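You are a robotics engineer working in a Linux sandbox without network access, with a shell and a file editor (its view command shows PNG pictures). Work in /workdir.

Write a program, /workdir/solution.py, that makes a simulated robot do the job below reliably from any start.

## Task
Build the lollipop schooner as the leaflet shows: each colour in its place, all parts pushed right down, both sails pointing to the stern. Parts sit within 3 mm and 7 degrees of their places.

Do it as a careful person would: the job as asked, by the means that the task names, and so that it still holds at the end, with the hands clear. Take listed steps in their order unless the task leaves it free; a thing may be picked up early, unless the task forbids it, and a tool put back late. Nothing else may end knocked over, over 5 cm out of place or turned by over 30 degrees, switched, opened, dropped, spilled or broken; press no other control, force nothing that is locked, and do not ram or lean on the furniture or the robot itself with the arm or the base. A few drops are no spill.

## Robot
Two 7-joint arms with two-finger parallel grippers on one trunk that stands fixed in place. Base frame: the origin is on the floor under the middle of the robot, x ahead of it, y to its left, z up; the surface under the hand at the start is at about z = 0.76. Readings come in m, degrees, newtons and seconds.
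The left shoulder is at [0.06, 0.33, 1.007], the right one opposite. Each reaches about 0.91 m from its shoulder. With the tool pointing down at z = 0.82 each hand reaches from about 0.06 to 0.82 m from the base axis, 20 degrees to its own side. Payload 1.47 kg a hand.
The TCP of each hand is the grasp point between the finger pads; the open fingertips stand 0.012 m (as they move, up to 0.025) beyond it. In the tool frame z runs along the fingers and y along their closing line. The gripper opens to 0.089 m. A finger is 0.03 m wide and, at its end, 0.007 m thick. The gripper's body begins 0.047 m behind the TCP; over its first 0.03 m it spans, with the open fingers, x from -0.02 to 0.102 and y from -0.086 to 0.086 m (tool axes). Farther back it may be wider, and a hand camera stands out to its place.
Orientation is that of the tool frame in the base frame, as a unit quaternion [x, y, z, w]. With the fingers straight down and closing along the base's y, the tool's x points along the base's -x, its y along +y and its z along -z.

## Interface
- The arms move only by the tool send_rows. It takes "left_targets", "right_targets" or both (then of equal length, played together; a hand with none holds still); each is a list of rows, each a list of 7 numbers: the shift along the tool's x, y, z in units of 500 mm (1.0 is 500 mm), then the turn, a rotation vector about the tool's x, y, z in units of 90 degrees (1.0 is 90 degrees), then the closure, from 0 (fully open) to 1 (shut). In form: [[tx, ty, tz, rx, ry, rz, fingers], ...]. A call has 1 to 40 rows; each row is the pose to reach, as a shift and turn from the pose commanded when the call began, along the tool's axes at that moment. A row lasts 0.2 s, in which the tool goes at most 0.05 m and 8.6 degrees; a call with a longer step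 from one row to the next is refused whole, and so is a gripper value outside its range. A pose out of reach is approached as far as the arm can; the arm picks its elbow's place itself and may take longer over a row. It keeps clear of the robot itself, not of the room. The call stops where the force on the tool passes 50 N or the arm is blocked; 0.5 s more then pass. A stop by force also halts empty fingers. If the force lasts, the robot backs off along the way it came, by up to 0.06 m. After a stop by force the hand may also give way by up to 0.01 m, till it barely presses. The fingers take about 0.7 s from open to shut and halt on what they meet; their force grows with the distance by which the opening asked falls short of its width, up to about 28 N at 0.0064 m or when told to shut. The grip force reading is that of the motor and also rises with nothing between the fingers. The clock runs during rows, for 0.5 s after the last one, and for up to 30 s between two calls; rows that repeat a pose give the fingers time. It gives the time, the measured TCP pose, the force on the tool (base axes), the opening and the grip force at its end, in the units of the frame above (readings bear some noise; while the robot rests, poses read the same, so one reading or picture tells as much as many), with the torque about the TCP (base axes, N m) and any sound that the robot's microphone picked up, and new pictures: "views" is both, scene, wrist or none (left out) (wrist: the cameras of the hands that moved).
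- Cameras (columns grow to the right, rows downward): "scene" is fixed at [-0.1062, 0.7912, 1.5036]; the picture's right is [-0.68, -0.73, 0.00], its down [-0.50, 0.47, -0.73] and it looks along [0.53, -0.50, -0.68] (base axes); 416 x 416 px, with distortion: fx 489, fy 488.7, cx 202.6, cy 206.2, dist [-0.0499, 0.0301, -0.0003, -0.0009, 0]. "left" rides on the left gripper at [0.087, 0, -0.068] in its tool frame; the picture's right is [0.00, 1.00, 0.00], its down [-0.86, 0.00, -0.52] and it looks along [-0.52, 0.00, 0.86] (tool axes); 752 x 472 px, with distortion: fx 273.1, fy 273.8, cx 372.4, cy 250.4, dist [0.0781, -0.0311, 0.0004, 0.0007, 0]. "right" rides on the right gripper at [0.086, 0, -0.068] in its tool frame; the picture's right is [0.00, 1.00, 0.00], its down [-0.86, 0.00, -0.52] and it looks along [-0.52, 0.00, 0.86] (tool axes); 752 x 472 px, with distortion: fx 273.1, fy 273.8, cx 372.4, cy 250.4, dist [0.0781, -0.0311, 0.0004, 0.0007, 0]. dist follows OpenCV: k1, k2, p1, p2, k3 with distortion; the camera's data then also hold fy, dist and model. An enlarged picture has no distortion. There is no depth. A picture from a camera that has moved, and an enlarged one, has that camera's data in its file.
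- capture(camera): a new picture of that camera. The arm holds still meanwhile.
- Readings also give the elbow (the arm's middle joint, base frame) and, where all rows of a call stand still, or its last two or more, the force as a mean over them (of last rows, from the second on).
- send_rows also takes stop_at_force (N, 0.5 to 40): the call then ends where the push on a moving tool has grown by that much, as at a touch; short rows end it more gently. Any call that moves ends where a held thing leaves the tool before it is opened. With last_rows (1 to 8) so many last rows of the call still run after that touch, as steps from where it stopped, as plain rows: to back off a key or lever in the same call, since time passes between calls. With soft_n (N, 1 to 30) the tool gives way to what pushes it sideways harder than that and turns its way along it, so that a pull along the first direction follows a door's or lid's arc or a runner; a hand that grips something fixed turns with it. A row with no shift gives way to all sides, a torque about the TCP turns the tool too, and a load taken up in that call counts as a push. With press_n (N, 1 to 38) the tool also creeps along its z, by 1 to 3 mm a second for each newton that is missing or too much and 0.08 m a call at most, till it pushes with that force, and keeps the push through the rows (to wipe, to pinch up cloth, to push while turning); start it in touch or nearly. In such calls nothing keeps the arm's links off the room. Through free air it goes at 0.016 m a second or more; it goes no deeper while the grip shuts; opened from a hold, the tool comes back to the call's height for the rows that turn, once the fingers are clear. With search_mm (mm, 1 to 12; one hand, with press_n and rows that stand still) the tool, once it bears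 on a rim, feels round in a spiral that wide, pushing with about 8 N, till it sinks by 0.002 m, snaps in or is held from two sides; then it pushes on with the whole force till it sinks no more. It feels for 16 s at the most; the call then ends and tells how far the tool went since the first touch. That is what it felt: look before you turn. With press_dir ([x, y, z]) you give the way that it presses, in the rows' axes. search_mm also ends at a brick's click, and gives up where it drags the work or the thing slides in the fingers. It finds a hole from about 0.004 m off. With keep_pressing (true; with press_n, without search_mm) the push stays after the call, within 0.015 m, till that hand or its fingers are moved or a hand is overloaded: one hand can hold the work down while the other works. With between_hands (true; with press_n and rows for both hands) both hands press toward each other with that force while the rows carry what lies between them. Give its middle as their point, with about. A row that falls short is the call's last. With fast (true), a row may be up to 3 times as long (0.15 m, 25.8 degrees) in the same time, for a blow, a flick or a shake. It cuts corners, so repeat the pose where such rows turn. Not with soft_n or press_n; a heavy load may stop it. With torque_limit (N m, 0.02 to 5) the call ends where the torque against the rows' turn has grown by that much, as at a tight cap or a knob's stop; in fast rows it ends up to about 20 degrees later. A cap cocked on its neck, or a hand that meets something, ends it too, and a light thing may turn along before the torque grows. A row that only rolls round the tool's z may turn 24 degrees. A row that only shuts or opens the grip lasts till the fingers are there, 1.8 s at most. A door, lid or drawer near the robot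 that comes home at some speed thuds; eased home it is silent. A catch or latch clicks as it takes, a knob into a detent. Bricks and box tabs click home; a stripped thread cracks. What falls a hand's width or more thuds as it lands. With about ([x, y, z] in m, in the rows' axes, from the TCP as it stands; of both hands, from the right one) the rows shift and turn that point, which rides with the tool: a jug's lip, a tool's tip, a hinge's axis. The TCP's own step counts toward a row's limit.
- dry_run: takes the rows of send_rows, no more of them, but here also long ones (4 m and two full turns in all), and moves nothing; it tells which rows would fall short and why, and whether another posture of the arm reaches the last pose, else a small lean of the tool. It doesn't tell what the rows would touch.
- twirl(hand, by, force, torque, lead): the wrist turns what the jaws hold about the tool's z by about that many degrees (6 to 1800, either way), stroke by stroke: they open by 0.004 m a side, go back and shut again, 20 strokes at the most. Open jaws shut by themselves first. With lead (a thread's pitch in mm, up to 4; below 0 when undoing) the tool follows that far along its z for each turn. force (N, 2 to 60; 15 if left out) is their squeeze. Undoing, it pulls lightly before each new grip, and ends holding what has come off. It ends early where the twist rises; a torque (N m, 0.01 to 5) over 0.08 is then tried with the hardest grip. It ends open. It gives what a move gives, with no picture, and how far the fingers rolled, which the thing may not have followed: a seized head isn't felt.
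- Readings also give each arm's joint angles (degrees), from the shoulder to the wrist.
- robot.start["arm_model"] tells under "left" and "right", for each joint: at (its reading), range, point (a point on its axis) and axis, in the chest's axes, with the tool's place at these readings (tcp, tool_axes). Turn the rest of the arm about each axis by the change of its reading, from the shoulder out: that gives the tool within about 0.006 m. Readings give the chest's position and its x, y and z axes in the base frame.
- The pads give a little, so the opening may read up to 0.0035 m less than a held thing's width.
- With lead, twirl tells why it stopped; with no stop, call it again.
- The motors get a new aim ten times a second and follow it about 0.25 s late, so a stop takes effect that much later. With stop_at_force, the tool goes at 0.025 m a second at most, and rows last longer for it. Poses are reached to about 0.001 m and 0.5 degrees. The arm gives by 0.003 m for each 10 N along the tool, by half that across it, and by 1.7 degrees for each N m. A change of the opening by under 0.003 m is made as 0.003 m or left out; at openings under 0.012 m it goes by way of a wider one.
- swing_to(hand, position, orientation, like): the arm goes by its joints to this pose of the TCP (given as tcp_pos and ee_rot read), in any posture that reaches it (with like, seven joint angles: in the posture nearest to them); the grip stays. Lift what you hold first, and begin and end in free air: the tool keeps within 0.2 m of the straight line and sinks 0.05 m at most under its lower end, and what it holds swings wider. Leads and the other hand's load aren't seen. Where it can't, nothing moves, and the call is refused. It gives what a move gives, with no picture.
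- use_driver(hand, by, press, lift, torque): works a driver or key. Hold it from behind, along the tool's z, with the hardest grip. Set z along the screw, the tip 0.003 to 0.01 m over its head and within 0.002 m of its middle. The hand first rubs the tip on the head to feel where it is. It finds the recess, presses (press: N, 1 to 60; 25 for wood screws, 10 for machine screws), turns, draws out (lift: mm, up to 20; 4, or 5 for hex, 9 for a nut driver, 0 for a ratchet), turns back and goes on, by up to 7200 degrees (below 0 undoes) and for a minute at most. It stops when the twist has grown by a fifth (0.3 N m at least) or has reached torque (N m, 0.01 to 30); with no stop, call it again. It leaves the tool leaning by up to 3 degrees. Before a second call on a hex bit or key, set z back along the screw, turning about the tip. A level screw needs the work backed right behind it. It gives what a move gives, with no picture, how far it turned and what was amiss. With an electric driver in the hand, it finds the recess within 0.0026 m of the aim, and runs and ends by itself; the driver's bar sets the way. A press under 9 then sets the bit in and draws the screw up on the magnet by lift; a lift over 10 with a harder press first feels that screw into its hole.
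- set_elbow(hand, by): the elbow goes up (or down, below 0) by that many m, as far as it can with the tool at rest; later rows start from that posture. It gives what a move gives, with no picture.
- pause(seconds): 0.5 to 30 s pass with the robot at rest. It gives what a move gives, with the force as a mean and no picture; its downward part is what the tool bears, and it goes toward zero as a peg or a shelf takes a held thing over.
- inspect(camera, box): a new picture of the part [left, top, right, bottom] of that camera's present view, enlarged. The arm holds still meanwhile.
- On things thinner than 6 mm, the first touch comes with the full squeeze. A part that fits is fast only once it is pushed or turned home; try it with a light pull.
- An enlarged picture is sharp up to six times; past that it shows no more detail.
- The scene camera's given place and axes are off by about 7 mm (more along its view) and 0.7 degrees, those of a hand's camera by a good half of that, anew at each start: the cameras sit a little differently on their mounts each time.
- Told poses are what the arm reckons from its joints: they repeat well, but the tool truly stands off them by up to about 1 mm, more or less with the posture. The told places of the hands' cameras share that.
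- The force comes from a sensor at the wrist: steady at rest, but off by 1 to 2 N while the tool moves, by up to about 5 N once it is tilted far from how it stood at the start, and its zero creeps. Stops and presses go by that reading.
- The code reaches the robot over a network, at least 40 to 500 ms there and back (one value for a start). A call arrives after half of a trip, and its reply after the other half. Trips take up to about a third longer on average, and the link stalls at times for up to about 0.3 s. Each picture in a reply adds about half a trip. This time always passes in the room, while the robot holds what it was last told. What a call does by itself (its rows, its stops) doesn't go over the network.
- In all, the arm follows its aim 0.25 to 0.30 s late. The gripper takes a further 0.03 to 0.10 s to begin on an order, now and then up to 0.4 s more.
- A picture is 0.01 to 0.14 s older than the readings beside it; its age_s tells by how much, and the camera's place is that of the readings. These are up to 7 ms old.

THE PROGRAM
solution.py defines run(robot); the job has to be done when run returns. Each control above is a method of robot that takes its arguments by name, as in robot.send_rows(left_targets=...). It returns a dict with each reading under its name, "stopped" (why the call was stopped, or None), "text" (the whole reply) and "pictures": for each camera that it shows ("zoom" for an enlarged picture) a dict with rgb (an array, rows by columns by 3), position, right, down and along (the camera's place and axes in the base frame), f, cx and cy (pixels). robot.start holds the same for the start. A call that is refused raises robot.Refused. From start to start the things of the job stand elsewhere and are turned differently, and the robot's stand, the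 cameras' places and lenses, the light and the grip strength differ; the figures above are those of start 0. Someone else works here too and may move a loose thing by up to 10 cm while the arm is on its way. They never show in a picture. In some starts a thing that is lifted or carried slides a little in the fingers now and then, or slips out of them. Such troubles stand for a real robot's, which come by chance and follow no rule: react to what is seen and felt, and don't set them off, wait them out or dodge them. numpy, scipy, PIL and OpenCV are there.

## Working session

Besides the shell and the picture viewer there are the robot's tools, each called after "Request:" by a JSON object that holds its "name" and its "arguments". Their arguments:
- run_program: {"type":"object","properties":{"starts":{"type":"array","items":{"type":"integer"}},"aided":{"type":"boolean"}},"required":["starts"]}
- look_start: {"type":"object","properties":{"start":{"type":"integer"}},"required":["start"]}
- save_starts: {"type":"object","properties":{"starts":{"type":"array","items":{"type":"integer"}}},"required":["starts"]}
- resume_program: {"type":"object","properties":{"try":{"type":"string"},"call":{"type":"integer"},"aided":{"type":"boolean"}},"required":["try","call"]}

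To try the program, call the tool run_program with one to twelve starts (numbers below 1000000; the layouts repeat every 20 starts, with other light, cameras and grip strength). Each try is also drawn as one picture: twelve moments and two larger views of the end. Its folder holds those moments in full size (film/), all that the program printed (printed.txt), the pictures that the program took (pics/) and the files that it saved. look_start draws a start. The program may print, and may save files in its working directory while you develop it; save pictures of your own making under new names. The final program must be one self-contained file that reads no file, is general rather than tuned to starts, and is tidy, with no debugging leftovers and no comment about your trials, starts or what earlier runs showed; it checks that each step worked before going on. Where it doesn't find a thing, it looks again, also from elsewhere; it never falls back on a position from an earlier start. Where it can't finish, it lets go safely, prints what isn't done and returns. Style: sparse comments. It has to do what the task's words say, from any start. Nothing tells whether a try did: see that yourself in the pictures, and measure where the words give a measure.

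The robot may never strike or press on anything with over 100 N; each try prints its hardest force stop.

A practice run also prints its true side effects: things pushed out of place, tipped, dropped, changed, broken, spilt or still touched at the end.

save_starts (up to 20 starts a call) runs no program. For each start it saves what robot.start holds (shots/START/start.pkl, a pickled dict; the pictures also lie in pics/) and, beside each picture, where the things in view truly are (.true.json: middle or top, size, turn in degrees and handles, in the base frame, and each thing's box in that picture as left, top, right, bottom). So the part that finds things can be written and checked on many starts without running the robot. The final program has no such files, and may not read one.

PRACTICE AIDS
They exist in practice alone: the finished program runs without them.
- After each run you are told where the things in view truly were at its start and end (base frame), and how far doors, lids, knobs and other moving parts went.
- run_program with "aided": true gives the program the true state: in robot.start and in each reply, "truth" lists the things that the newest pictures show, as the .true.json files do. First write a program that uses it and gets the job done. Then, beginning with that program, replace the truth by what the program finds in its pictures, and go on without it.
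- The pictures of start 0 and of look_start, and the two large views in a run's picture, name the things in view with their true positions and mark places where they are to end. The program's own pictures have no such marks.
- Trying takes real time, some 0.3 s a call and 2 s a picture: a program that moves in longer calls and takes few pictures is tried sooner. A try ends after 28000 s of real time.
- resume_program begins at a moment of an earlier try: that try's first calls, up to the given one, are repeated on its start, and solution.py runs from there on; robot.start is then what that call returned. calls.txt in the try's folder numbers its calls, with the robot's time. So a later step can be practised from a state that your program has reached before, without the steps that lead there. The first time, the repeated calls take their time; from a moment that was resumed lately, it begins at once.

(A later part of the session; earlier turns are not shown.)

View /workdir/v/a.jpg

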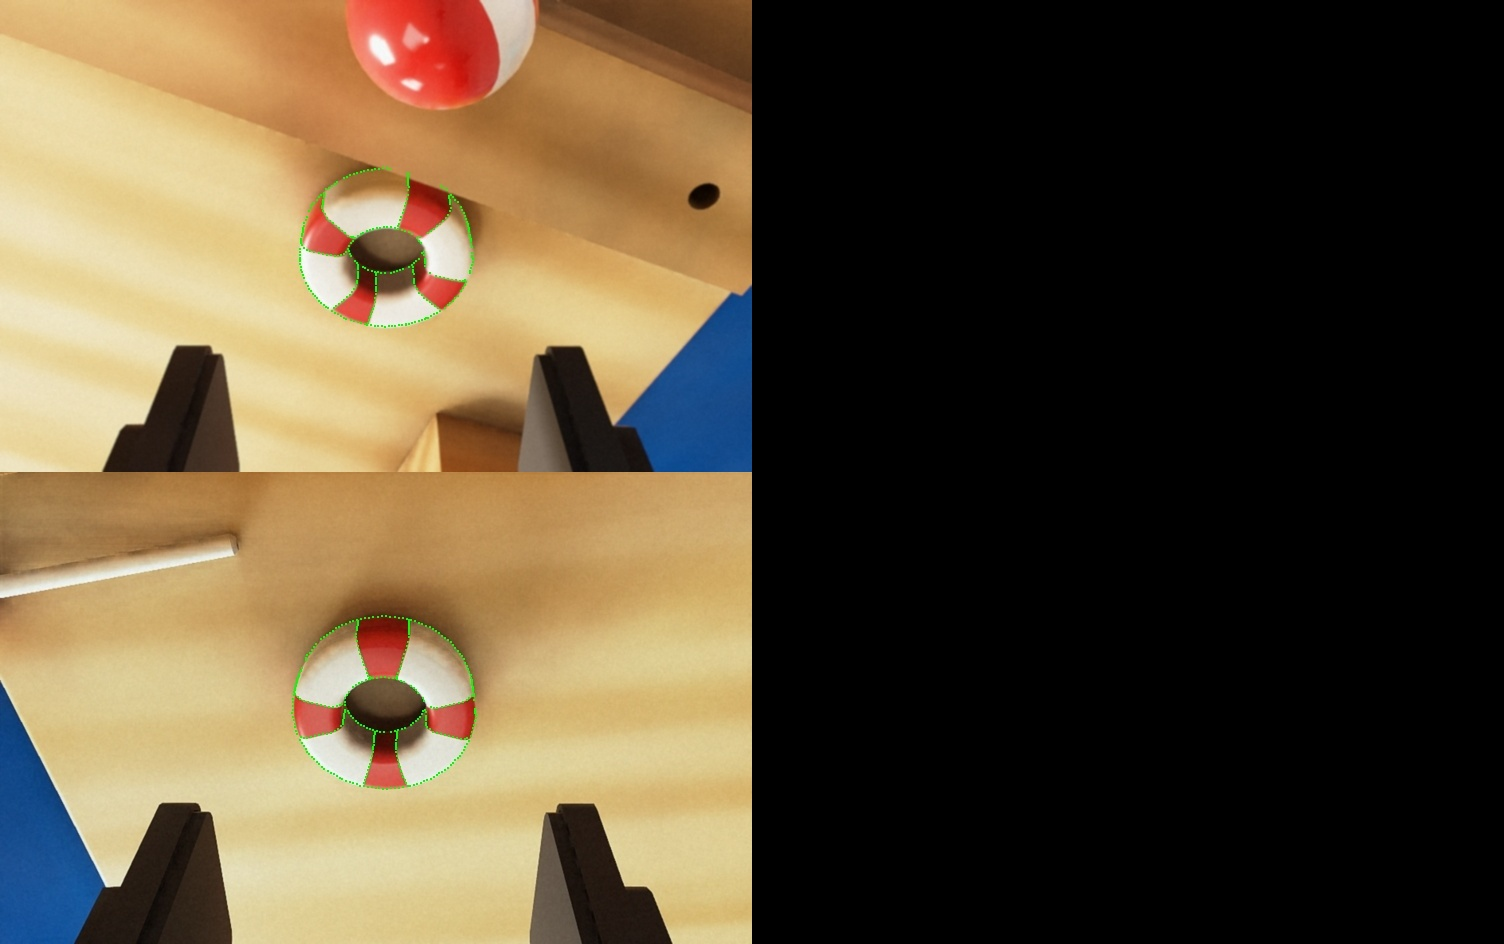

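```bash
cd /workdir && cat src/a_math.py src/d_vision.py
```

```text
import collections
import functools
import itertools

import cv2
import numpy as np
from scipy.linalg import block_diag
from scipy.sparse.csgraph import dijkstra
from scipy.spatial import ConvexHull
from scipy.spatial.transform import Rotation

MM = 0.001
X, Y, Z = np.eye(3)
inv, norm = np.linalg.inv, np.linalg.norm
RNG = np.random.default_rng(0)


class Trouble(Exception):
    pass


# ---------------------------------------------------------------- poses

def unit(v):
    v = np.asarray(v, float)
    return v / np.maximum(norm(v, axis=-1, keepdims=True), 1e-12)


def pose(p=(0, 0, 0), R=None):
    T = np.eye(4)
    T[:3, 3] = p
    if R is not None:
        T[:3, :3] = R
    return T


def turn(axis, degrees):
    return pose(R=Rotation.from_rotvec(unit(axis) * np.radians(degrees)).as_matrix())


def twist(v):
    return pose(v[:3], cv2.Rodrigues(np.array(v[3:6], float))[0])


def apply(T, points):
    """The points under a pose, or under each of a stack of poses."""
    shift = T[:3, 3] if T.ndim == 2 else T[:, None, :3, 3]
    return np.asarray(points, float) @ T[..., :3, :3].swapaxes(-1, -2) + shift


def shifted(T, d):
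    return pose(T[:3, 3] + d, T[:3, :3])


def moved(poses, shifts):
    poses = poses.copy()
    poses[..., :3, 3] += shifts
    return poses


def backed(T, distance):
    return shifted(T, -distance * T[:3, 2])


def frame(p, z, y):
    z = unit(z)
    y = unit(y - z * np.dot(y, z))
    return pose(p, np.column_stack([np.cross(y, z), y, z]))


def rotvec(R):
    return Rotation.from_matrix(R).as_rotvec()


def angle(a, b):
    return np.degrees(np.arccos(np.clip((unit(a) * unit(b)).sum(-1), -1, 1)))


def gap(A, B):
    """Distance (m) and turn (degrees) between two poses."""
    return norm(A[:3, 3] - B[:3, 3]), np.degrees(norm(rotvec(A[:3, :3].T @ B[:3, :3])))


def blend(A, B, t):
    w = rotvec(A[:3, :3].T @ B[:3, :3])
    return pose(A[:3, 3] + t * (B[:3, 3] - A[:3, 3]), A[:3, :3] @ Rotation.from_rotvec(w * t).as_matrix())


def heading(v):
    return np.degrees(np.arctan2(v[1], v[0]))


def level(degrees, rise=0):
    a, b = np.radians([degrees, rise])
    return np.array([np.cos(a) * np.cos(b), np.sin(a) * np.cos(b), np.sin(b)])


def aligning(a, b):
    """The smallest turn that takes direction a to direction b."""
    axis = np.cross(a, b)
    if norm(axis) < 1e-9:
        axis = np.cross(a, [0.6, 0.64, 0.48])
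    return turn(axis, angle(a, b))


def about(point, T):
    return pose(point) @ T @ pose(-np.asarray(point))


def box(xs, ys, zs):
    return list(itertools.product(xs, ys, zs))


def round_about(points, margin):
    return (np.reshape(points, (-1, 1, 3)) + np.array(box(*[(-margin, margin)] * 3))).reshape(-1, 3)


# ---------------------------------------------------------------- pictures

# Colour; then, in hundredths, a weight and the means, spreads and correlations of log(R/G), log(B/G) and log(brightness).
PALETTE = [
    (RED, 47, 113, -18, 539, 28, 8, 15, -60, -37, 17), (RED, 33, 147, -26, 511, 14, 13, 23, 35, -26, -10),
    (RED, 19, 118, -35, 484, 24, 18, 34, 0, -15, 12), (TEAL, 67, -99, 5, 487, 26, 6, 26, -47, -10, -4),
    (TEAL, 25, -88, 5, 544, 28, 6, 13, -40, -1, -9), (TEAL, 7, -57, -8, 429, 23, 11, 29, -72, -4, 9),
    (YELLOW, 40, 36, -140, 530, 9, 32, 16, -55, -51, 4), (YELLOW, 39, 47, -128, 480, 9, 34, 25, -47, -43, 3),
    (YELLOW, 21, 10, -97, 554, 11, 49, 6, -77, -32, 19), (BLUE, 54, -55, 38, 506, 14, 8, 25, -68, 14, -41),
    (BLUE, 25, -53, 22, 556, 15, 13, 6, -70, 6, -14), (BLUE, 21, -29, 28, 429, 19, 14, 34, -89, -22, 21),
    (WHITE, 67, 6, -7, 545, 6, 7, 13, -71, -57, 54), (WHITE, 25, 12, -13, 510, 6, 7, 20, -57, -10, 10),
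    (WHITE, 9, 24, -27, 469, 8, 10, 25, -63, -7, 7), (BROWN, 67, 64, -66, 483, 10, 16, 36, -50, -62, 2),
    (BROWN, 28, 42, -32, 494, 17, 15, 35, -90, -66, 51), (BROWN, 5, 28, -59, 555, 14, 17, 6, -77, -19, 3),
    (WOOD, 70, 29, -52, 524, 6, 9, 19, -73, -35, 22), (WOOD, 25, 13, -38, 551, 9, 12, 8, -74, -39, 25),
    (WOOD, 5, 34, -48, 439, 14, 22, 31, -87, 36, -48), (NAVY, 55, 5, 24, 437, 15, 25, 60, -86, -77, 60),
    (NAVY, 26, 36, -18, 432, 8, 9, 32, -25, -68, -2), (NAVY, 19, -40, 73, 442, 16, 7, 14, -84, -43, 37),
    (DARK, 55, 11, -8, 380, 7, 7, 72, -34, -20, -19), (DARK, 31, 50, -70, 384, 9, 17, 36, -51, -48, 2),
    (DARK, 13, 43, 1, 281, 36, 39, 37, -66, 26, -13), (CLOTH, 86, -108, 64, 480, 16, 6, 27, -17, -24, -36),
    (CLOTH, 11, -102, 57, 531, 15, 9, 14, -11, 15, -43), (CLOTH, 3, -15, 23, 437, 28, 30, 75, -87, 53, -70)]


def colour_table():
    """For each RGB cell, how likely each colour is."""
    c = np.log(np.indices((64, 64, 64)).reshape(3, -1).T * 4 + 8.0)
    features = np.column_stack([c[:, 0] - c[:, 1], c[:, 2] - c[:, 1], c.max(1)])
    table = np.zeros((len(c), CLOTH + 1), np.float32)
    table[:, ANY] = 0.01
    for colour, *numbers in PALETTE:
        weight, mean, sigma, (xy, xz, yz) = np.split(np.array(numbers) / 100, [1, 4, 7])
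        C = np.array([[1, xy, xz], [xy, 1, yz], [xz, yz, 1]]) * np.outer(sigma, sigma) * 1.2
        d = features - mean
        table[:, colour] += weight * (1 + (d @ inv(C) * d).sum(1) / 8) ** -5.5 / np.sqrt(np.linalg.det(C)) / 16
    return table / table.sum(1, keepdims=True)


COLOURS = colour_table()


def camera_pose(picture):
    axes = np.column_stack([picture['right'], picture['down'], picture['along']])
    return pose(picture['position'], Rotation.from_matrix(axes).as_matrix())


def lens_of(picture):
    """Camera matrix and distortion."""
    f, fy = picture['f'], picture.get('fy', picture['f'])
    K = np.array([[f, 0, picture['cx'] - 0.5], [0, fy, picture['cy'] - 0.5], [0, 0, 1]])
    return K, np.array(picture.get('dist', np.zeros(5)), float)


def sample(image, uv):
    shape, count = uv.shape[:-1], uv.size // 2
    uv = np.resize(uv.astype(np.float32), (count // 1000 + 1, 1000, 2))
    values = cv2.remap(image, uv, None, cv2.INTER_LINEAR, borderMode=cv2.BORDER_REPLICATE)
    return values.reshape(-1, *image.shape[2:])[:count].reshape(shape + image.shape[2:])


class Camera:
    """A pinhole camera that sees a little less than the real one, and the robot's parts before it."""

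    def __init__(self, picture, T, hands=()):
        self.T, self.hands = T, list(hands)
        K, dist = lens_of(picture)
        self.f, self.centre = K.diagonal()[:2] * (1.05 if dist.any() else 1), K[:2, 2]
        self.size = np.array(np.shape(picture['rgb'])[1::-1])

    @property
    def eye(self):
        return self.T[:3, 3]

    def project(self, points):
        """Pixels of world points, and their depths."""
        v = (points - self.eye) @ self.T[:3, :3]
        return v[..., :2] / np.maximum(v[..., 2:], 1e-3) * self.f + self.centre, v[..., 2]

    def rays(self, uv):
        p = (np.reshape(uv, (-1, 2)) - self.centre) / self.f
        return unit(np.column_stack([p, np.ones(len(p))])) @ self.T[:3, :3].T

    def inside(self, uv, margin=2):
        return ((uv > margin) & (uv < self.size - 1 - margin)).all(-1)

    def cast(self, rays, things):
        """Distance, colour and index of the thing that each ray meets."""
        far, colour, which = np.full(len(rays), 9.0), np.zeros(len(rays), int), np.full(len(rays), -1)
        for i, thing in enumerate(list(things) + self.hands):
            which[thing.cast(self.eye, rays, far, colour)] = i
        return far, colour, which

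    def sees(self, points, things, margin=25):
        """Which of the points are in the picture and not hidden."""
        uv, depth = self.project(points)
        far = self.cast(unit(points - self.eye), things)[0]
        return self.inside(uv, margin) & (depth > 0.04) & (far > norm(points - self.eye, axis=1) - 2 * MM)


class View(Camera):
    def __init__(self, picture, T, hands, arm):
        super().__init__(picture, T, hands)
        self.arm = arm
        K, dist = lens_of(picture)
        plain = np.vstack([np.column_stack([np.diag(self.f), self.centre]), Z])
        maps = cv2.initUndistortRectifyMap(K, dist, None, plain, self.size.tolist(), cv2.CV_32FC1)
        rgb = cv2.remap(np.asarray(picture['rgb'], np.float32), *maps, cv2.INTER_CUBIC, borderMode=cv2.BORDER_REPLICATE)
        self.rgb = cv2.GaussianBlur(rgb, (0, 0), 0.6)

    def cells(self, rgb):
        """Rows of COLOURS, once the camera's colour cast is taken out."""
        c = np.clip(np.maximum(rgb * self.arm.balance, 4 * rgb - 765), 0, 255).astype(np.int32) >> 2
        return (c[..., 0] << 12) + (c[..., 1] << 6) + c[..., 2]


def outline(thing, view, scene, count=260):
    """The thing's visible colour edges: points in its frame, picture normals, the colours either side and which side is outside."""
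    E = thing.shape.edges
    to_eye = unit(apply(inv(thing.T), view.eye) - E[:, :3])
    a, b = (E[:, 6:9] * to_eye).sum(1), (E[:, 9:] * to_eye).sum(1)
    E = E[np.maximum(a, b) > 0]
    a, b = a[np.maximum(a, b) > 0], b[np.maximum(a, b) > 0]
    E = E[(a * b < 0) | ((E[:, 6:9] * E[:, 9:]).sum(1) < 0.6)]
    points = apply(thing.T, E[:, :3])
    uv, depth = view.project(points)
    along = view.project(points + 1e-4 * E[:, 3:6] @ thing.T[:3, :3].T)[0] - uv
    ok = view.inside(uv, 4) & (depth > 0.02)
    if not ok.any():
        return np.zeros((0, 3)), None, None, None
    E, points, uv, normal = E[ok], points[ok], uv[ok], unit(along[ok])[:, ::-1] * [1, -1]
    k = thin_out(uv, 2.0)
    E, points, uv, normal = E[k], points[k], uv[k], normal[k]
    reach = norm(points - view.eye, axis=1)
    things = [thing] + [t for t in scene if t is not thing]
    offsets = np.array([-1.6, -0.4, 0.4, 1.6])[:, None, None]
    far, colour, which = (v.reshape(4, -1) for v in view.cast(view.rays(uv + offsets * normal), things))
    own = (which == 0) & (np.abs(far - reach) < 0.004)
    hidden = (which > 0) & (far < reach - 0.001)
    ok = ((own[1] | own[2]) & ~hidden.any(0) & (colour[1] != colour[2])
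          & (colour[0] == colour[1]) & (colour[2] == colour[3]))
    k = np.flatnonzero(ok)
    k = k[np.unique(np.linspace(0, len(k) - 1, min(count, len(k))).astype(int))]
    return E[k, :3], normal[k], colour[1:3, k].T, 1.0 * (which[1, k] == 0) - (which[2, k] == 0)


def edge_candidates(view, uv, normal, colours, reach):
    """For each search line, the offsets (px) and merits of the three likeliest edges."""
    s = np.arange(-reach - 3, reach + 4)
    line = uv[:, None] + s[None, :, None] * normal[:, None]
    side = normal[:, None, ::-1] * [1, -1]
    rgb = (sample(view.rgb, line) + sample(view.rgb, line + side) + sample(view.rgb, line - side)) / 3
    slope = norm(rgb[:, 2:] - rgb[:, :-2], axis=2)
    before, here, after = slope[:, 1:-3], slope[:, 2:-2], slope[:, 3:-1]
    offset = s[3:-3] + np.clip(0.5 * (after - before) / np.maximum(2 * here - before - after, 1e-3), -0.5, 0.5)
    cells = view.cells(rgb)
    A, B = (COLOURS[cells, colours[:, k, None]] * (colours[:, k, None] != ANY) for k in (0, 1))

    def match(mine, theirs, known, a, b):
        mine, theirs = np.maximum(mine[:, a], mine[:, b]), np.minimum(theirs[:, a], theirs[:, b])
        return 0.1 + 0.9 * np.maximum(mine, (1 - theirs) * np.where(known, 0.35, 1)[:, None])

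    merit = match(A, B, colours[:, 0] != ANY, np.s_[:-6], np.s_[1:-5]) * match(B, A, colours[:, 1] != ANY, np.s_[6:], np.s_[5:-1])
    contrast = here / (rgb[:, 3:-3].max(2) + 40)
    merit *= (here >= before) * (here > after) * contrast ** 2 / (contrast ** 2 + 0.1 ** 2) * view.inside(line[:, 3:-3])
    best = np.argsort(-merit, axis=1)[:, :3]
    return np.take_along_axis(offset, best, 1), np.take_along_axis(merit, best, 1)


def spread(shift, degrees, axes=np.eye(3), lever=(0, 0, 0)):
    """Information matrix of a pose known to `shift` mm and `degrees` in these axes, at `lever` from its middle."""
    sigma = np.r_[np.broadcast_to(shift, 3) * MM, np.radians(np.broadcast_to(degrees, 3))]
    A = np.eye(6)
    A[:3, 3:] = np.cross(lever, np.eye(3))
    A = np.kron(np.eye(2), axes[:3, :3].T) @ A
    return A.T @ np.diag(sigma ** -2.0) @ A


def fit(priors, views, scene, ranges=(4, 2, 1), mounts=None, steady=False):
    """Moves the things (keys of `priors`) till their edges meet those in the views.

    Unless `steady`, all views but the first may shift a little as well. So may the cameras on the arms in `mounts`.
    Outlines may look a little too wide or narrow. Sets each thing's count of search lines and the share that found support.
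    """
    things, arms = list(priors), list(mounts or {})
    loose = [] if steady else list(views[1:])
    movers = things + loose
    slack = [spread(0.6, 0.08) if view.arm is views[0].arm else spread(1.5, 0.2) for view in loose]
    prior = block_diag(*priors.values(), *slack, *[mounts[arm] for arm in arms], np.eye(len(things)) / (0.25 * MM) ** 2)
    for i, thing in enumerate(things if len(views) == 1 else []):
        sight = unit(thing.middle - views[0].eye)
        prior[6 * i:6 * i + 3, 6 * i:6 * i + 3] += np.outer(sight, sight) / (0.2 * MM) ** 2
    scene = things + [t for t in scene if t not in priors]
    total = np.zeros(len(prior))
    for span in ranges:
        rows = [(np.zeros((1, len(prior))), np.zeros((1, 3)), np.zeros((1, 3)), np.ones(1), np.full(1, -1))]
        for (v, view), (i, thing) in itertools.product(enumerate(views), enumerate(things)):
            points, normal, colours, outward = outline(thing, view, scene)
            if len(points) < 6:
                continue
            points = apply(thing.T, points)
            uv, depth = view.project(points)
            g = np.stack([((view.project(points + 1e-4 * e)[0] - uv) * normal).sum(1) / 1e-4 for e in np.eye(3)], 1)
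            J = np.zeros((len(points), len(movers) + len(arms), 6))
            J[:, i] = np.hstack([g, np.cross(points - thing.middle, g)])
            own = -np.hstack([g, np.cross(points - view.eye, g)])
            if view in loose:
                J[:, len(things) + v - 1] = own
            if view.arm in arms:
                J[:, len(movers) + arms.index(view.arm)] = own @ np.kron(np.eye(2), view.T[:3, :3])
            reach = int(np.clip(span * MM * view.f[0] / np.median(depth), 3, 45))
            offsets, merits = edge_candidates(view, uv, normal, colours, reach)
            swell = np.outer(outward * view.f[0] / depth, np.eye(len(things))[i])
            rows.append((np.hstack([J.reshape(len(J), -1), swell]), offsets, merits, np.full(len(J), reach), np.full(len(J), i)))
        J, offsets, merits, reach, owner = (np.concatenate(c) for c in zip(*rows))
        step = np.zeros(len(prior))
        for share in (0.6, 0.6, 0.45, 0.3, 0.3, 0.2, 0.15, 0.1):
            sigma = np.maximum(share * reach, 0.9)
            w = merits * np.exp(-0.5 * ((offsets - (J @ step)[:, None]) / sigma[:, None]) ** 2)
            held = w.sum(1) / (w.sum(1) + 0.12)
            aim = (w * offsets).sum(1) / (w.sum(1) + 1e-9)
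            weight = held / (4 * sigma)
            H = J.T @ (J * weight[:, None]) + prior
            step = np.linalg.solve(H, J.T @ (weight * aim) - prior @ total)
        total[:-len(things)] += step[:-len(things)]
        steps = [twist(s) for s in step[:-len(things)].reshape(-1, 6)]
        for mover, D in zip(movers, steps):
            mover.T = about(mover.middle if mover in things else mover.eye, D) @ mover.T
        for arm, D in zip(arms, steps[len(movers):]):
            arm.mount = arm.mount @ D
            for view in views:
                view.T = view.T @ D if view.arm is arm else view.T
    for i, thing in enumerate(things):
        thing.lines = int((owner == i).sum())
        thing.support = held[owner == i].sum() / max(thing.lines, 1)
```

```bash
cd /workdir && cat src/h_search.py | cut -c1-200; awk 'length>130' solution.py | wc -l; awk 'length>140' solution.py | cut -c1-60; wc solution.py
```

```text
# ---------------------------------------------------------------- finding parts

KEY_COLOURS = {'rudder': RED, 'cabin': BROWN, 'lifebuoy': RED, 'mast': BROWN, 'red lollipop': RED, 'teal lollipop': TEAL,
               'white sail': WHITE, 'red sail': RED, 'blue pennant': BLUE, 'yellow pennant': YELLOW}
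MATCH, PENNANT_ENDS = 2.8, ((0, -1), (21, 1))
WAYS = np.array([level(137.5 * k, np.degrees(np.arcsin(k / 75 - 0.993))) for k in range(150)])


class Evidence:
    """What a view says for or against each colour, over and above the things known so far."""

    def __init__(self, view, room, things, corners):
        self.view = view
        uv, depth = view.project(corners)
        low, high = np.clip([uv.min(0), uv.max(0)], [[0, 0], [8, 8]], [view.size - 9, view.size - 1])
        step = max(1.0, 0.5 * MM * view.f[0] / max(depth.mean(), 0.05))
        self.shape = ((high - low)[::-1] / step / 2).astype(int).clip(2) * 2
        self.per_mm = view.f[0] * MM / max(depth.mean(), 0.05) / step
        uv = low + step * np.indices(self.shape)[::-1].transpose(1, 2, 0)
        self.K = np.vstack([np.column_stack([np.diag(view.f), view.centre - low]) / step + 0.5 * np.outer([1, 1], Z), Z])
        rgb = sample(cv2.GaussianBlur(view.rgb, (0, 0), 0.4 * step), uv)
        self.chance, self.glare = COLOURS[view.cells(rgb)], rgb.min(2) > 215
        self.rays = view.rays(uv[::2, ::2] + step / 2)
        self.far = (room.table - view.eye[2]) / np.minimum(self.rays[:, 2], -1e-3)
        spot = view.eye + self.rays * self.far[:, None]
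        self.colour = np.where((room.depth(spot) > -0.004) | (spot[:, 0] < room.front), ANY, CLOTH)
        self.add(list(things) + view.hands)

    def add(self, things):
        def spread_out(values):
            return values.reshape(self.shape // 2).repeat(2, 0).repeat(2, 1)

        for thing in things:
            thing.cast(self.view.eye, self.rays, self.far, self.colour)
        self.depth = spread_out(self.far * (self.rays @ self.view.T[:3, 2])).astype(np.float32)
        colour = spread_out(self.colour)
        self.expected = np.where(colour == ANY, 0.4, np.take_along_axis(self.chance, colour[..., None], 2)[..., 0])

    def maps(self, colours, blur, size):
        """Evidence for each colour; patches wider than `size` don't count."""
        maps, window = [], np.ones((int(size / MM * self.per_mm) | 1,) * 2, np.uint8)
        for colour in colours:
            chance = np.ascontiguousarray(self.chance[..., colour])
            wide = cv2.morphologyEx(cv2.blur(cv2.dilate(chance, None), (5, 5)), cv2.MORPH_OPEN, window)
            ratio = (0.03 + 0.95 * chance) / (0.06 + 0.95 * np.maximum(self.expected, wide))
            maps.append(cv2.GaussianBlur(np.log(np.maximum(ratio, 0.7 * self.glare)), (0, 0), blur * self.per_mm))
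        return np.array(maps, np.float32)

    def read(self, maps, layers, poses, points):
        """The maps' values at the points under each pose, and whether they are seen."""
        M = (self.K @ (inv(self.view.T) @ poses)[:, :3]).astype(np.float32)
        x, y, z = (M[:, :, :3] @ points.T.astype(np.float32) + M[:, :, 3:]).transpose(1, 0, 2)
        z = np.maximum(z, 0.01)
        x, y = x / z, y / z
        seen = (x >= 0) & (y >= 0) & (x < self.shape[1]) & (y < self.shape[0])
        pixel = (y.astype(np.int32) * self.shape[1] + x.astype(np.int32)) * seen
        seen &= z < self.depth.ravel()[pixel] + 2 * MM
        return maps.ravel()[pixel + layers * self.depth.size] * seen, seen


@functools.cache
class Model:
    """What the search needs to know of a kind of part: spots on its surface, and how it tends to lie."""

    def __init__(self, kind):
        self.shape = shape = SHAPES[kind]
        skin = RNG.permutation(shape.skin[shape.skin[:, 6] != ANY])
        self.area, skin = len(skin) * (shape.grain / MM) ** 2, skin[:400]
        gaps, order = np.ones(len(skin)), []
        for _ in skin:
            order.append(gaps.argmax())
            gaps = np.minimum(gaps, norm((skin - skin[order[-1]])[:, :6] * np.repeat([1, 2 * MM], 3), axis=1))
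        self.skin = skin = skin[order]
        self.bare = np.empty((len(WAYS), len(skin)), np.float32)
        for k, way in enumerate(WAYS):
            far = norm(skin[:, :3] - way, axis=1) - 1.5 * MM
            self.bare[k] = ~shape.cast(way, unit(skin[:, :3] - way), far, np.zeros(len(skin), int))
        self.centre = np.average([p.middle for p in shape.pieces], 0, [p.hull.volume for p in shape.pieces])
        planes = ConvexHull(shape.corners - self.centre).equations
        anyhow = Rotation.random(1000, 1)
        downs = anyhow.apply(Z)
        for _ in range(30):
            downs = planes[(downs @ planes[:, :3].T / planes[:, 3]).argmin(1), :3]
        self.rests = downs.copy()
        downs[::3] = -Z
        self.downs = np.unique(downs[:45].round(2), axis=0)
        resting = Rotation.from_matrix([aligning(down, -Z)[:3, :3] for down in downs])
        resting = Rotation.from_rotvec(RNG.uniform(0, 2 * np.pi, (1000, 1)) * Z) * resting
        leaning = Rotation.from_rotvec(RNG.normal(0, 0.25, (1000, 3))) * resting
        self.turns = Rotation.concatenate([resting, resting, leaning, anyhow[:500]]).as_matrix()
        self.rim = shape.corners[np.unique((shape.corners @ WAYS[::2].T).argmax(0))]


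class Search:
    """Looks for parts round a place, by trying poses against the colours in several views."""

    def __init__(self, room, views, centre, radius, known, aloft=False):
        self.room, self.views, self.known, self.rejected = room, views, list(known), []
        self.low = np.r_[centre[:2] - radius, centre[2] - radius if aloft else room.table]
        self.high = np.r_[centre[:2] + radius, centre[2] + radius if aloft else room.table + 0.12]
        corners = np.array(box(*zip(self.low - [0.04, 0.04, 0], self.high + [0.04, 0.04, 0.1])))
        self.evidence = [Evidence(view, room, known, corners) for view in views]
        self.base = None if aloft else Relief(room, known, centre, radius + 0.1)

    def scorer(self, kind, blur, count):
        """A function that gives, for poses, the evidence (summed over square millimetres) and the area seen."""
        model = Model(kind)
        skin = model.skin[:count]
        colours, layers = np.unique(skin[:, 6].astype(int), return_inverse=True)
        maps = [e.maps(colours, blur, 1.3 * model.shape.radius) + 0.3 * blur for e in self.evidence]

        def score(poses):
            total, visible = np.zeros(len(poses)), np.zeros(len(poses))
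            for e, m in zip(self.evidence, maps):
                way = np.einsum('nij,ni->nj', poses[:, :3, :3], unit(e.view.eye - apply(poses, [model.centre])[:, 0]))
                facing = np.maximum(way @ skin[:, 3:6].T, 0).astype(np.float32) * model.bare[(way @ WAYS.T).argmax(1), :count]
                values, seen = e.read(m, layers, poses, skin[:, :3])
                total += (facing * values).sum(1)
                visible += (facing * seen).sum(1)
            return total * model.area / len(skin), visible * model.area / len(skin)

        return score

    def strangeness(self, kind, poses):
        """A penalty for poses that are sunk, afloat, unsteady or out of place."""
        if self.base is None:
            return np.zeros(len(poses))
        model = Model(kind)
        over = self.base.height_over(apply(poses, model.rim)).min(1) / MM
        off = np.maximum(self.room.depth(poses[:, :3, 3]), self.room.front - poses[:, 0, 3])
        steady = (-poses[:, 2, :3] @ model.downs.T).max(1)
        return model.area * len(self.views) * (
            np.clip(-over - 2, 0, 10) / 8 + np.clip(over - 3, 0, 20) / 100 + np.clip(off / 0.05 - 0.4, 0, 1)
            + np.minimum(0.1 * np.sqrt(np.abs(1 - steady)), 0.04) + 0.02 * (poses[:, 2, 2] < 0.9))

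    def guesses(self, kind, count):
        model, colour = Model(kind), KEY_COLOURS[kind]
        cell = 0.006 if self.high[0] - self.low[0] > 0.25 else 0.004
        voxels = np.mgrid[tuple(slice(a + 0.004, b, cell) for a, b in zip(self.low, self.high))].reshape(3, -1).T
        heat = sum(e.read(e.maps([colour], 1.5, 1.3 * model.shape.radius), 0, np.eye(4)[None], voxels)[0][0] for e in self.evidence)
        for thing in (t for t in self.rejected if t.kind == kind and t.support < 0.45):
            heat[norm(voxels - thing.middle, axis=1) < 0.06] = 0
        odds = np.maximum(heat - 0.4 * max(heat.max(), 0), 0).astype(float) ** 3 + 1e-12
        spots = voxels[RNG.choice(len(voxels), count, p=odds / odds.sum())]
        anchors = RNG.choice(model.skin[model.skin[:, 6] == colour], count)
        poses = np.tile(np.eye(4), (count, 1, 1))
        poses[:, :3, :3] = RNG.choice(model.turns, count)
        poses[:, :3, 3] = spots - np.einsum('nij,nj->ni', poses[:, :3, :3], anchors[:, :3] - 2 * MM * anchors[:, 3:6])
        poses[:, 2, 3] -= self.base.height_over(apply(poses, model.rim)).min(1) * (RNG.random(count) < 0.8)
        seats = [t.T @ pose(np.array(p) * MM) @ turn(Z, a) for t in self.known for name, p in SEATS.get(t.kind, [])
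                 if name in kind for a in range(0, 360, 10)]
        return np.concatenate([poses, np.reshape(seats, (-1, 4, 4))])

    def best(self, kind, poses):
        """Improves the most promising poses step by step; gives the one that fits best as a thing."""
        model = Model(kind)
        centre, radius = model.centre, model.shape.radius
        probes = centre + radius * np.eye(4, 3)[2 * model.shape.round:]
        for blur, count, stages in ((2, 60, [(160, 3), (90, 2.2)]), (1, 150, [(50, 1.8), (30, 1.3), (16, 1)]),
                                    (0.5, 400, [(10, 0.7), (8, 0.4), (6, 0)])):
            score = self.scorer(kind, blur, count)
            for keep, size in stages:
                total = score(poses)[0] - self.strangeness(kind, poses)
                order = np.argsort(-total)[:40 * keep]
                marks, chosen, free = apply(poses[order], probes), [], np.ones(len(order), bool)
                while free.any() and len(chosen) < keep:
                    chosen.append(free.argmax())
                    free &= norm(marks - marks[chosen[-1]], axis=2).max(1) > (0.09 - 0.02 * size) * radius ** 0.5
                tries = 30 if size else 1
                poses, total = poses[order[chosen]].repeat(tries, 0), total[order[chosen]]
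                steps = RNG.normal(size=(len(poses), 6)) * size * MM * RNG.uniform(0.3, 1.3, (len(poses), 1))
                steps[::tries] = steps[1::2, 2:5] = 0
                arms = poses[:, :3, :3] @ centre
                poses[:, :3, :3] = Rotation.from_rotvec(steps[:, 3:] / (0.4 * radius)).as_matrix() @ poses[:, :3, :3]
                poses[:, :3, 3] += steps[:, :3] + arms - poses[:, :3, :3] @ centre
        things = [Thing(kind, T) for T in poses[total >= total[0] - 0.3 * abs(total[0])]]
        for thing in things:
            fit({thing: spread(2, 8)}, self.views, self.known, (3, 2, 1.5), steady=True)
        poses = np.array([thing.T for thing in things])
        for thing, total, visible, penalty in zip(things, *score(poses), self.strangeness(kind, poses)):
            thing.quality = (total - 0.2 * visible) / MATCH / max(visible, 0.3 * model.area)
            thing.score = max(total - 0.2 * visible - penalty, 0.1 * total) * thing.support ** 3
        return max(things, key=lambda t: t.score)

    def find(self, kinds, hints=()):
        """As many of the listed parts as the views show."""
        missing, found = list(kinds), []
        while missing:
            options = []
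            for kind in sorted(set(missing)):
                former = [t.T for t in hints if t.kind == kind]
                options.append(self.best(kind, np.concatenate([self.guesses(kind, 8000), np.reshape(former, (-1, 4, 4))])))
            options.sort(key=lambda t: -t.score)
            hints, taken = list(hints) + [t for t in options if t.support > 0.45], []
            for thing in options:
                if thing.quality < 0.15 or thing.support < 0.5 or thing.quality + thing.support < 0.85:
                    self.rejected.append(thing)
                    if sum(t.kind == thing.kind for t in self.rejected) > 3 and not taken:
                        missing = [kind for kind in missing if kind != thing.kind]
                elif all(clearance(thing.shape, thing.T[None], [t])[0] > 0.006 for t in taken):
                    taken.append(thing)
                    missing.remove(thing.kind)
            for e in self.evidence:
                e.add(taken)
            found += taken
            self.known += taken
        return found


def turn_over(thing, views, scene):
    """A pennant has nearly the same outline either way up: turns it over if the dark hole shows at its other end."""
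    if 'pennant' not in thing.kind:
        return False
    ring, others, doubt = np.array([level(a) for a in range(0, 360, 30)]), [t for t in scene if t is not thing], 0
    for view, (z, outward) in itertools.product(views, PENNANT_ENDS):
        points = apply(thing.T, MM * np.vstack([r * ring + z * Z for r in (1, 2.6, 5.3)]))
        facing = outward * thing.T[:3, 2] @ unit(view.eye - points[0])
        if facing > 0.35 and view.sees(points, others, 3).all():
            light = np.log(sample(view.rgb, view.project(points)[0]).sum(1) + 30).reshape(3, -1).mean(1)
            doubt += outward * facing * (np.clip(light[2] - light[:2].mean(), 0, 0.4) - 0.17)
    if doubt > 0.05:
        thing.T = thing.T @ about(10.5 * MM * Z, turn(X, 180))
    return doubt > 0.05
24
    for rise, aside, lean, yaw in itertools.product(np.arang
        self.boards = [Thing(kind, t.T) for kind, t in zip((
              'lifebuoy': box((-14, 14), (-14, 14), (2,)), '
  2423  16074 128138 solution.py
```

```bash
cd /workdir; cat /tmp/dr1.txt /tmp/dr2.txt 2>/dev/null | cut -c1-400; ls /tmp/drall.txt; ps aux | grep -c dry; cat dr.sh; wc -l src/*.py
```

```text
/tmp/drall.txt
3
export OMP_NUM_THREADS=1 OPENBLAS_NUM_THREADS=1; cd /workdir
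python3 src/dry.py $1 > /tmp/dr1.txt 2>&1 & python3 src/dry.py $2 > /tmp/dr2.txt 2>&1; wait; cat /tmp/dr1.txt /tmp/dr2.txt | cut -c1-420
   115 src/a_math.py
   100 src/b_kin.py
    21 src/blocked.py
   294 src/c_shapes.py
    12 src/cal.py
    11 src/close.py
    14 src/close0.py
   233 src/d_vision.py
    24 src/det.py
    35 src/dev0.py
    47 src/dev1.py
    27 src/dev2.py
    52 src/dev_collect.py
    54 src/dry.py
    56 src/e_room.py
   331 src/f_arm.py
    72 src/g_find.py
    37 src/gather.py
    33 src/gmm.py
   225 src/h_search.py
   341 src/i_plan.py
   656 src/j_job.py
    22 src/label.py
     7 src/lg.py
    29 src/meas.py
    23 src/mock.py
    22 src/plan0.py
    64 src/shapefit.py
    11 src/sheet.py
    17 src/st.py
     4 src/sub.py
    57 src/tools.py
    16 src/why.py
   124 src/zdev.py
  3186 total
```

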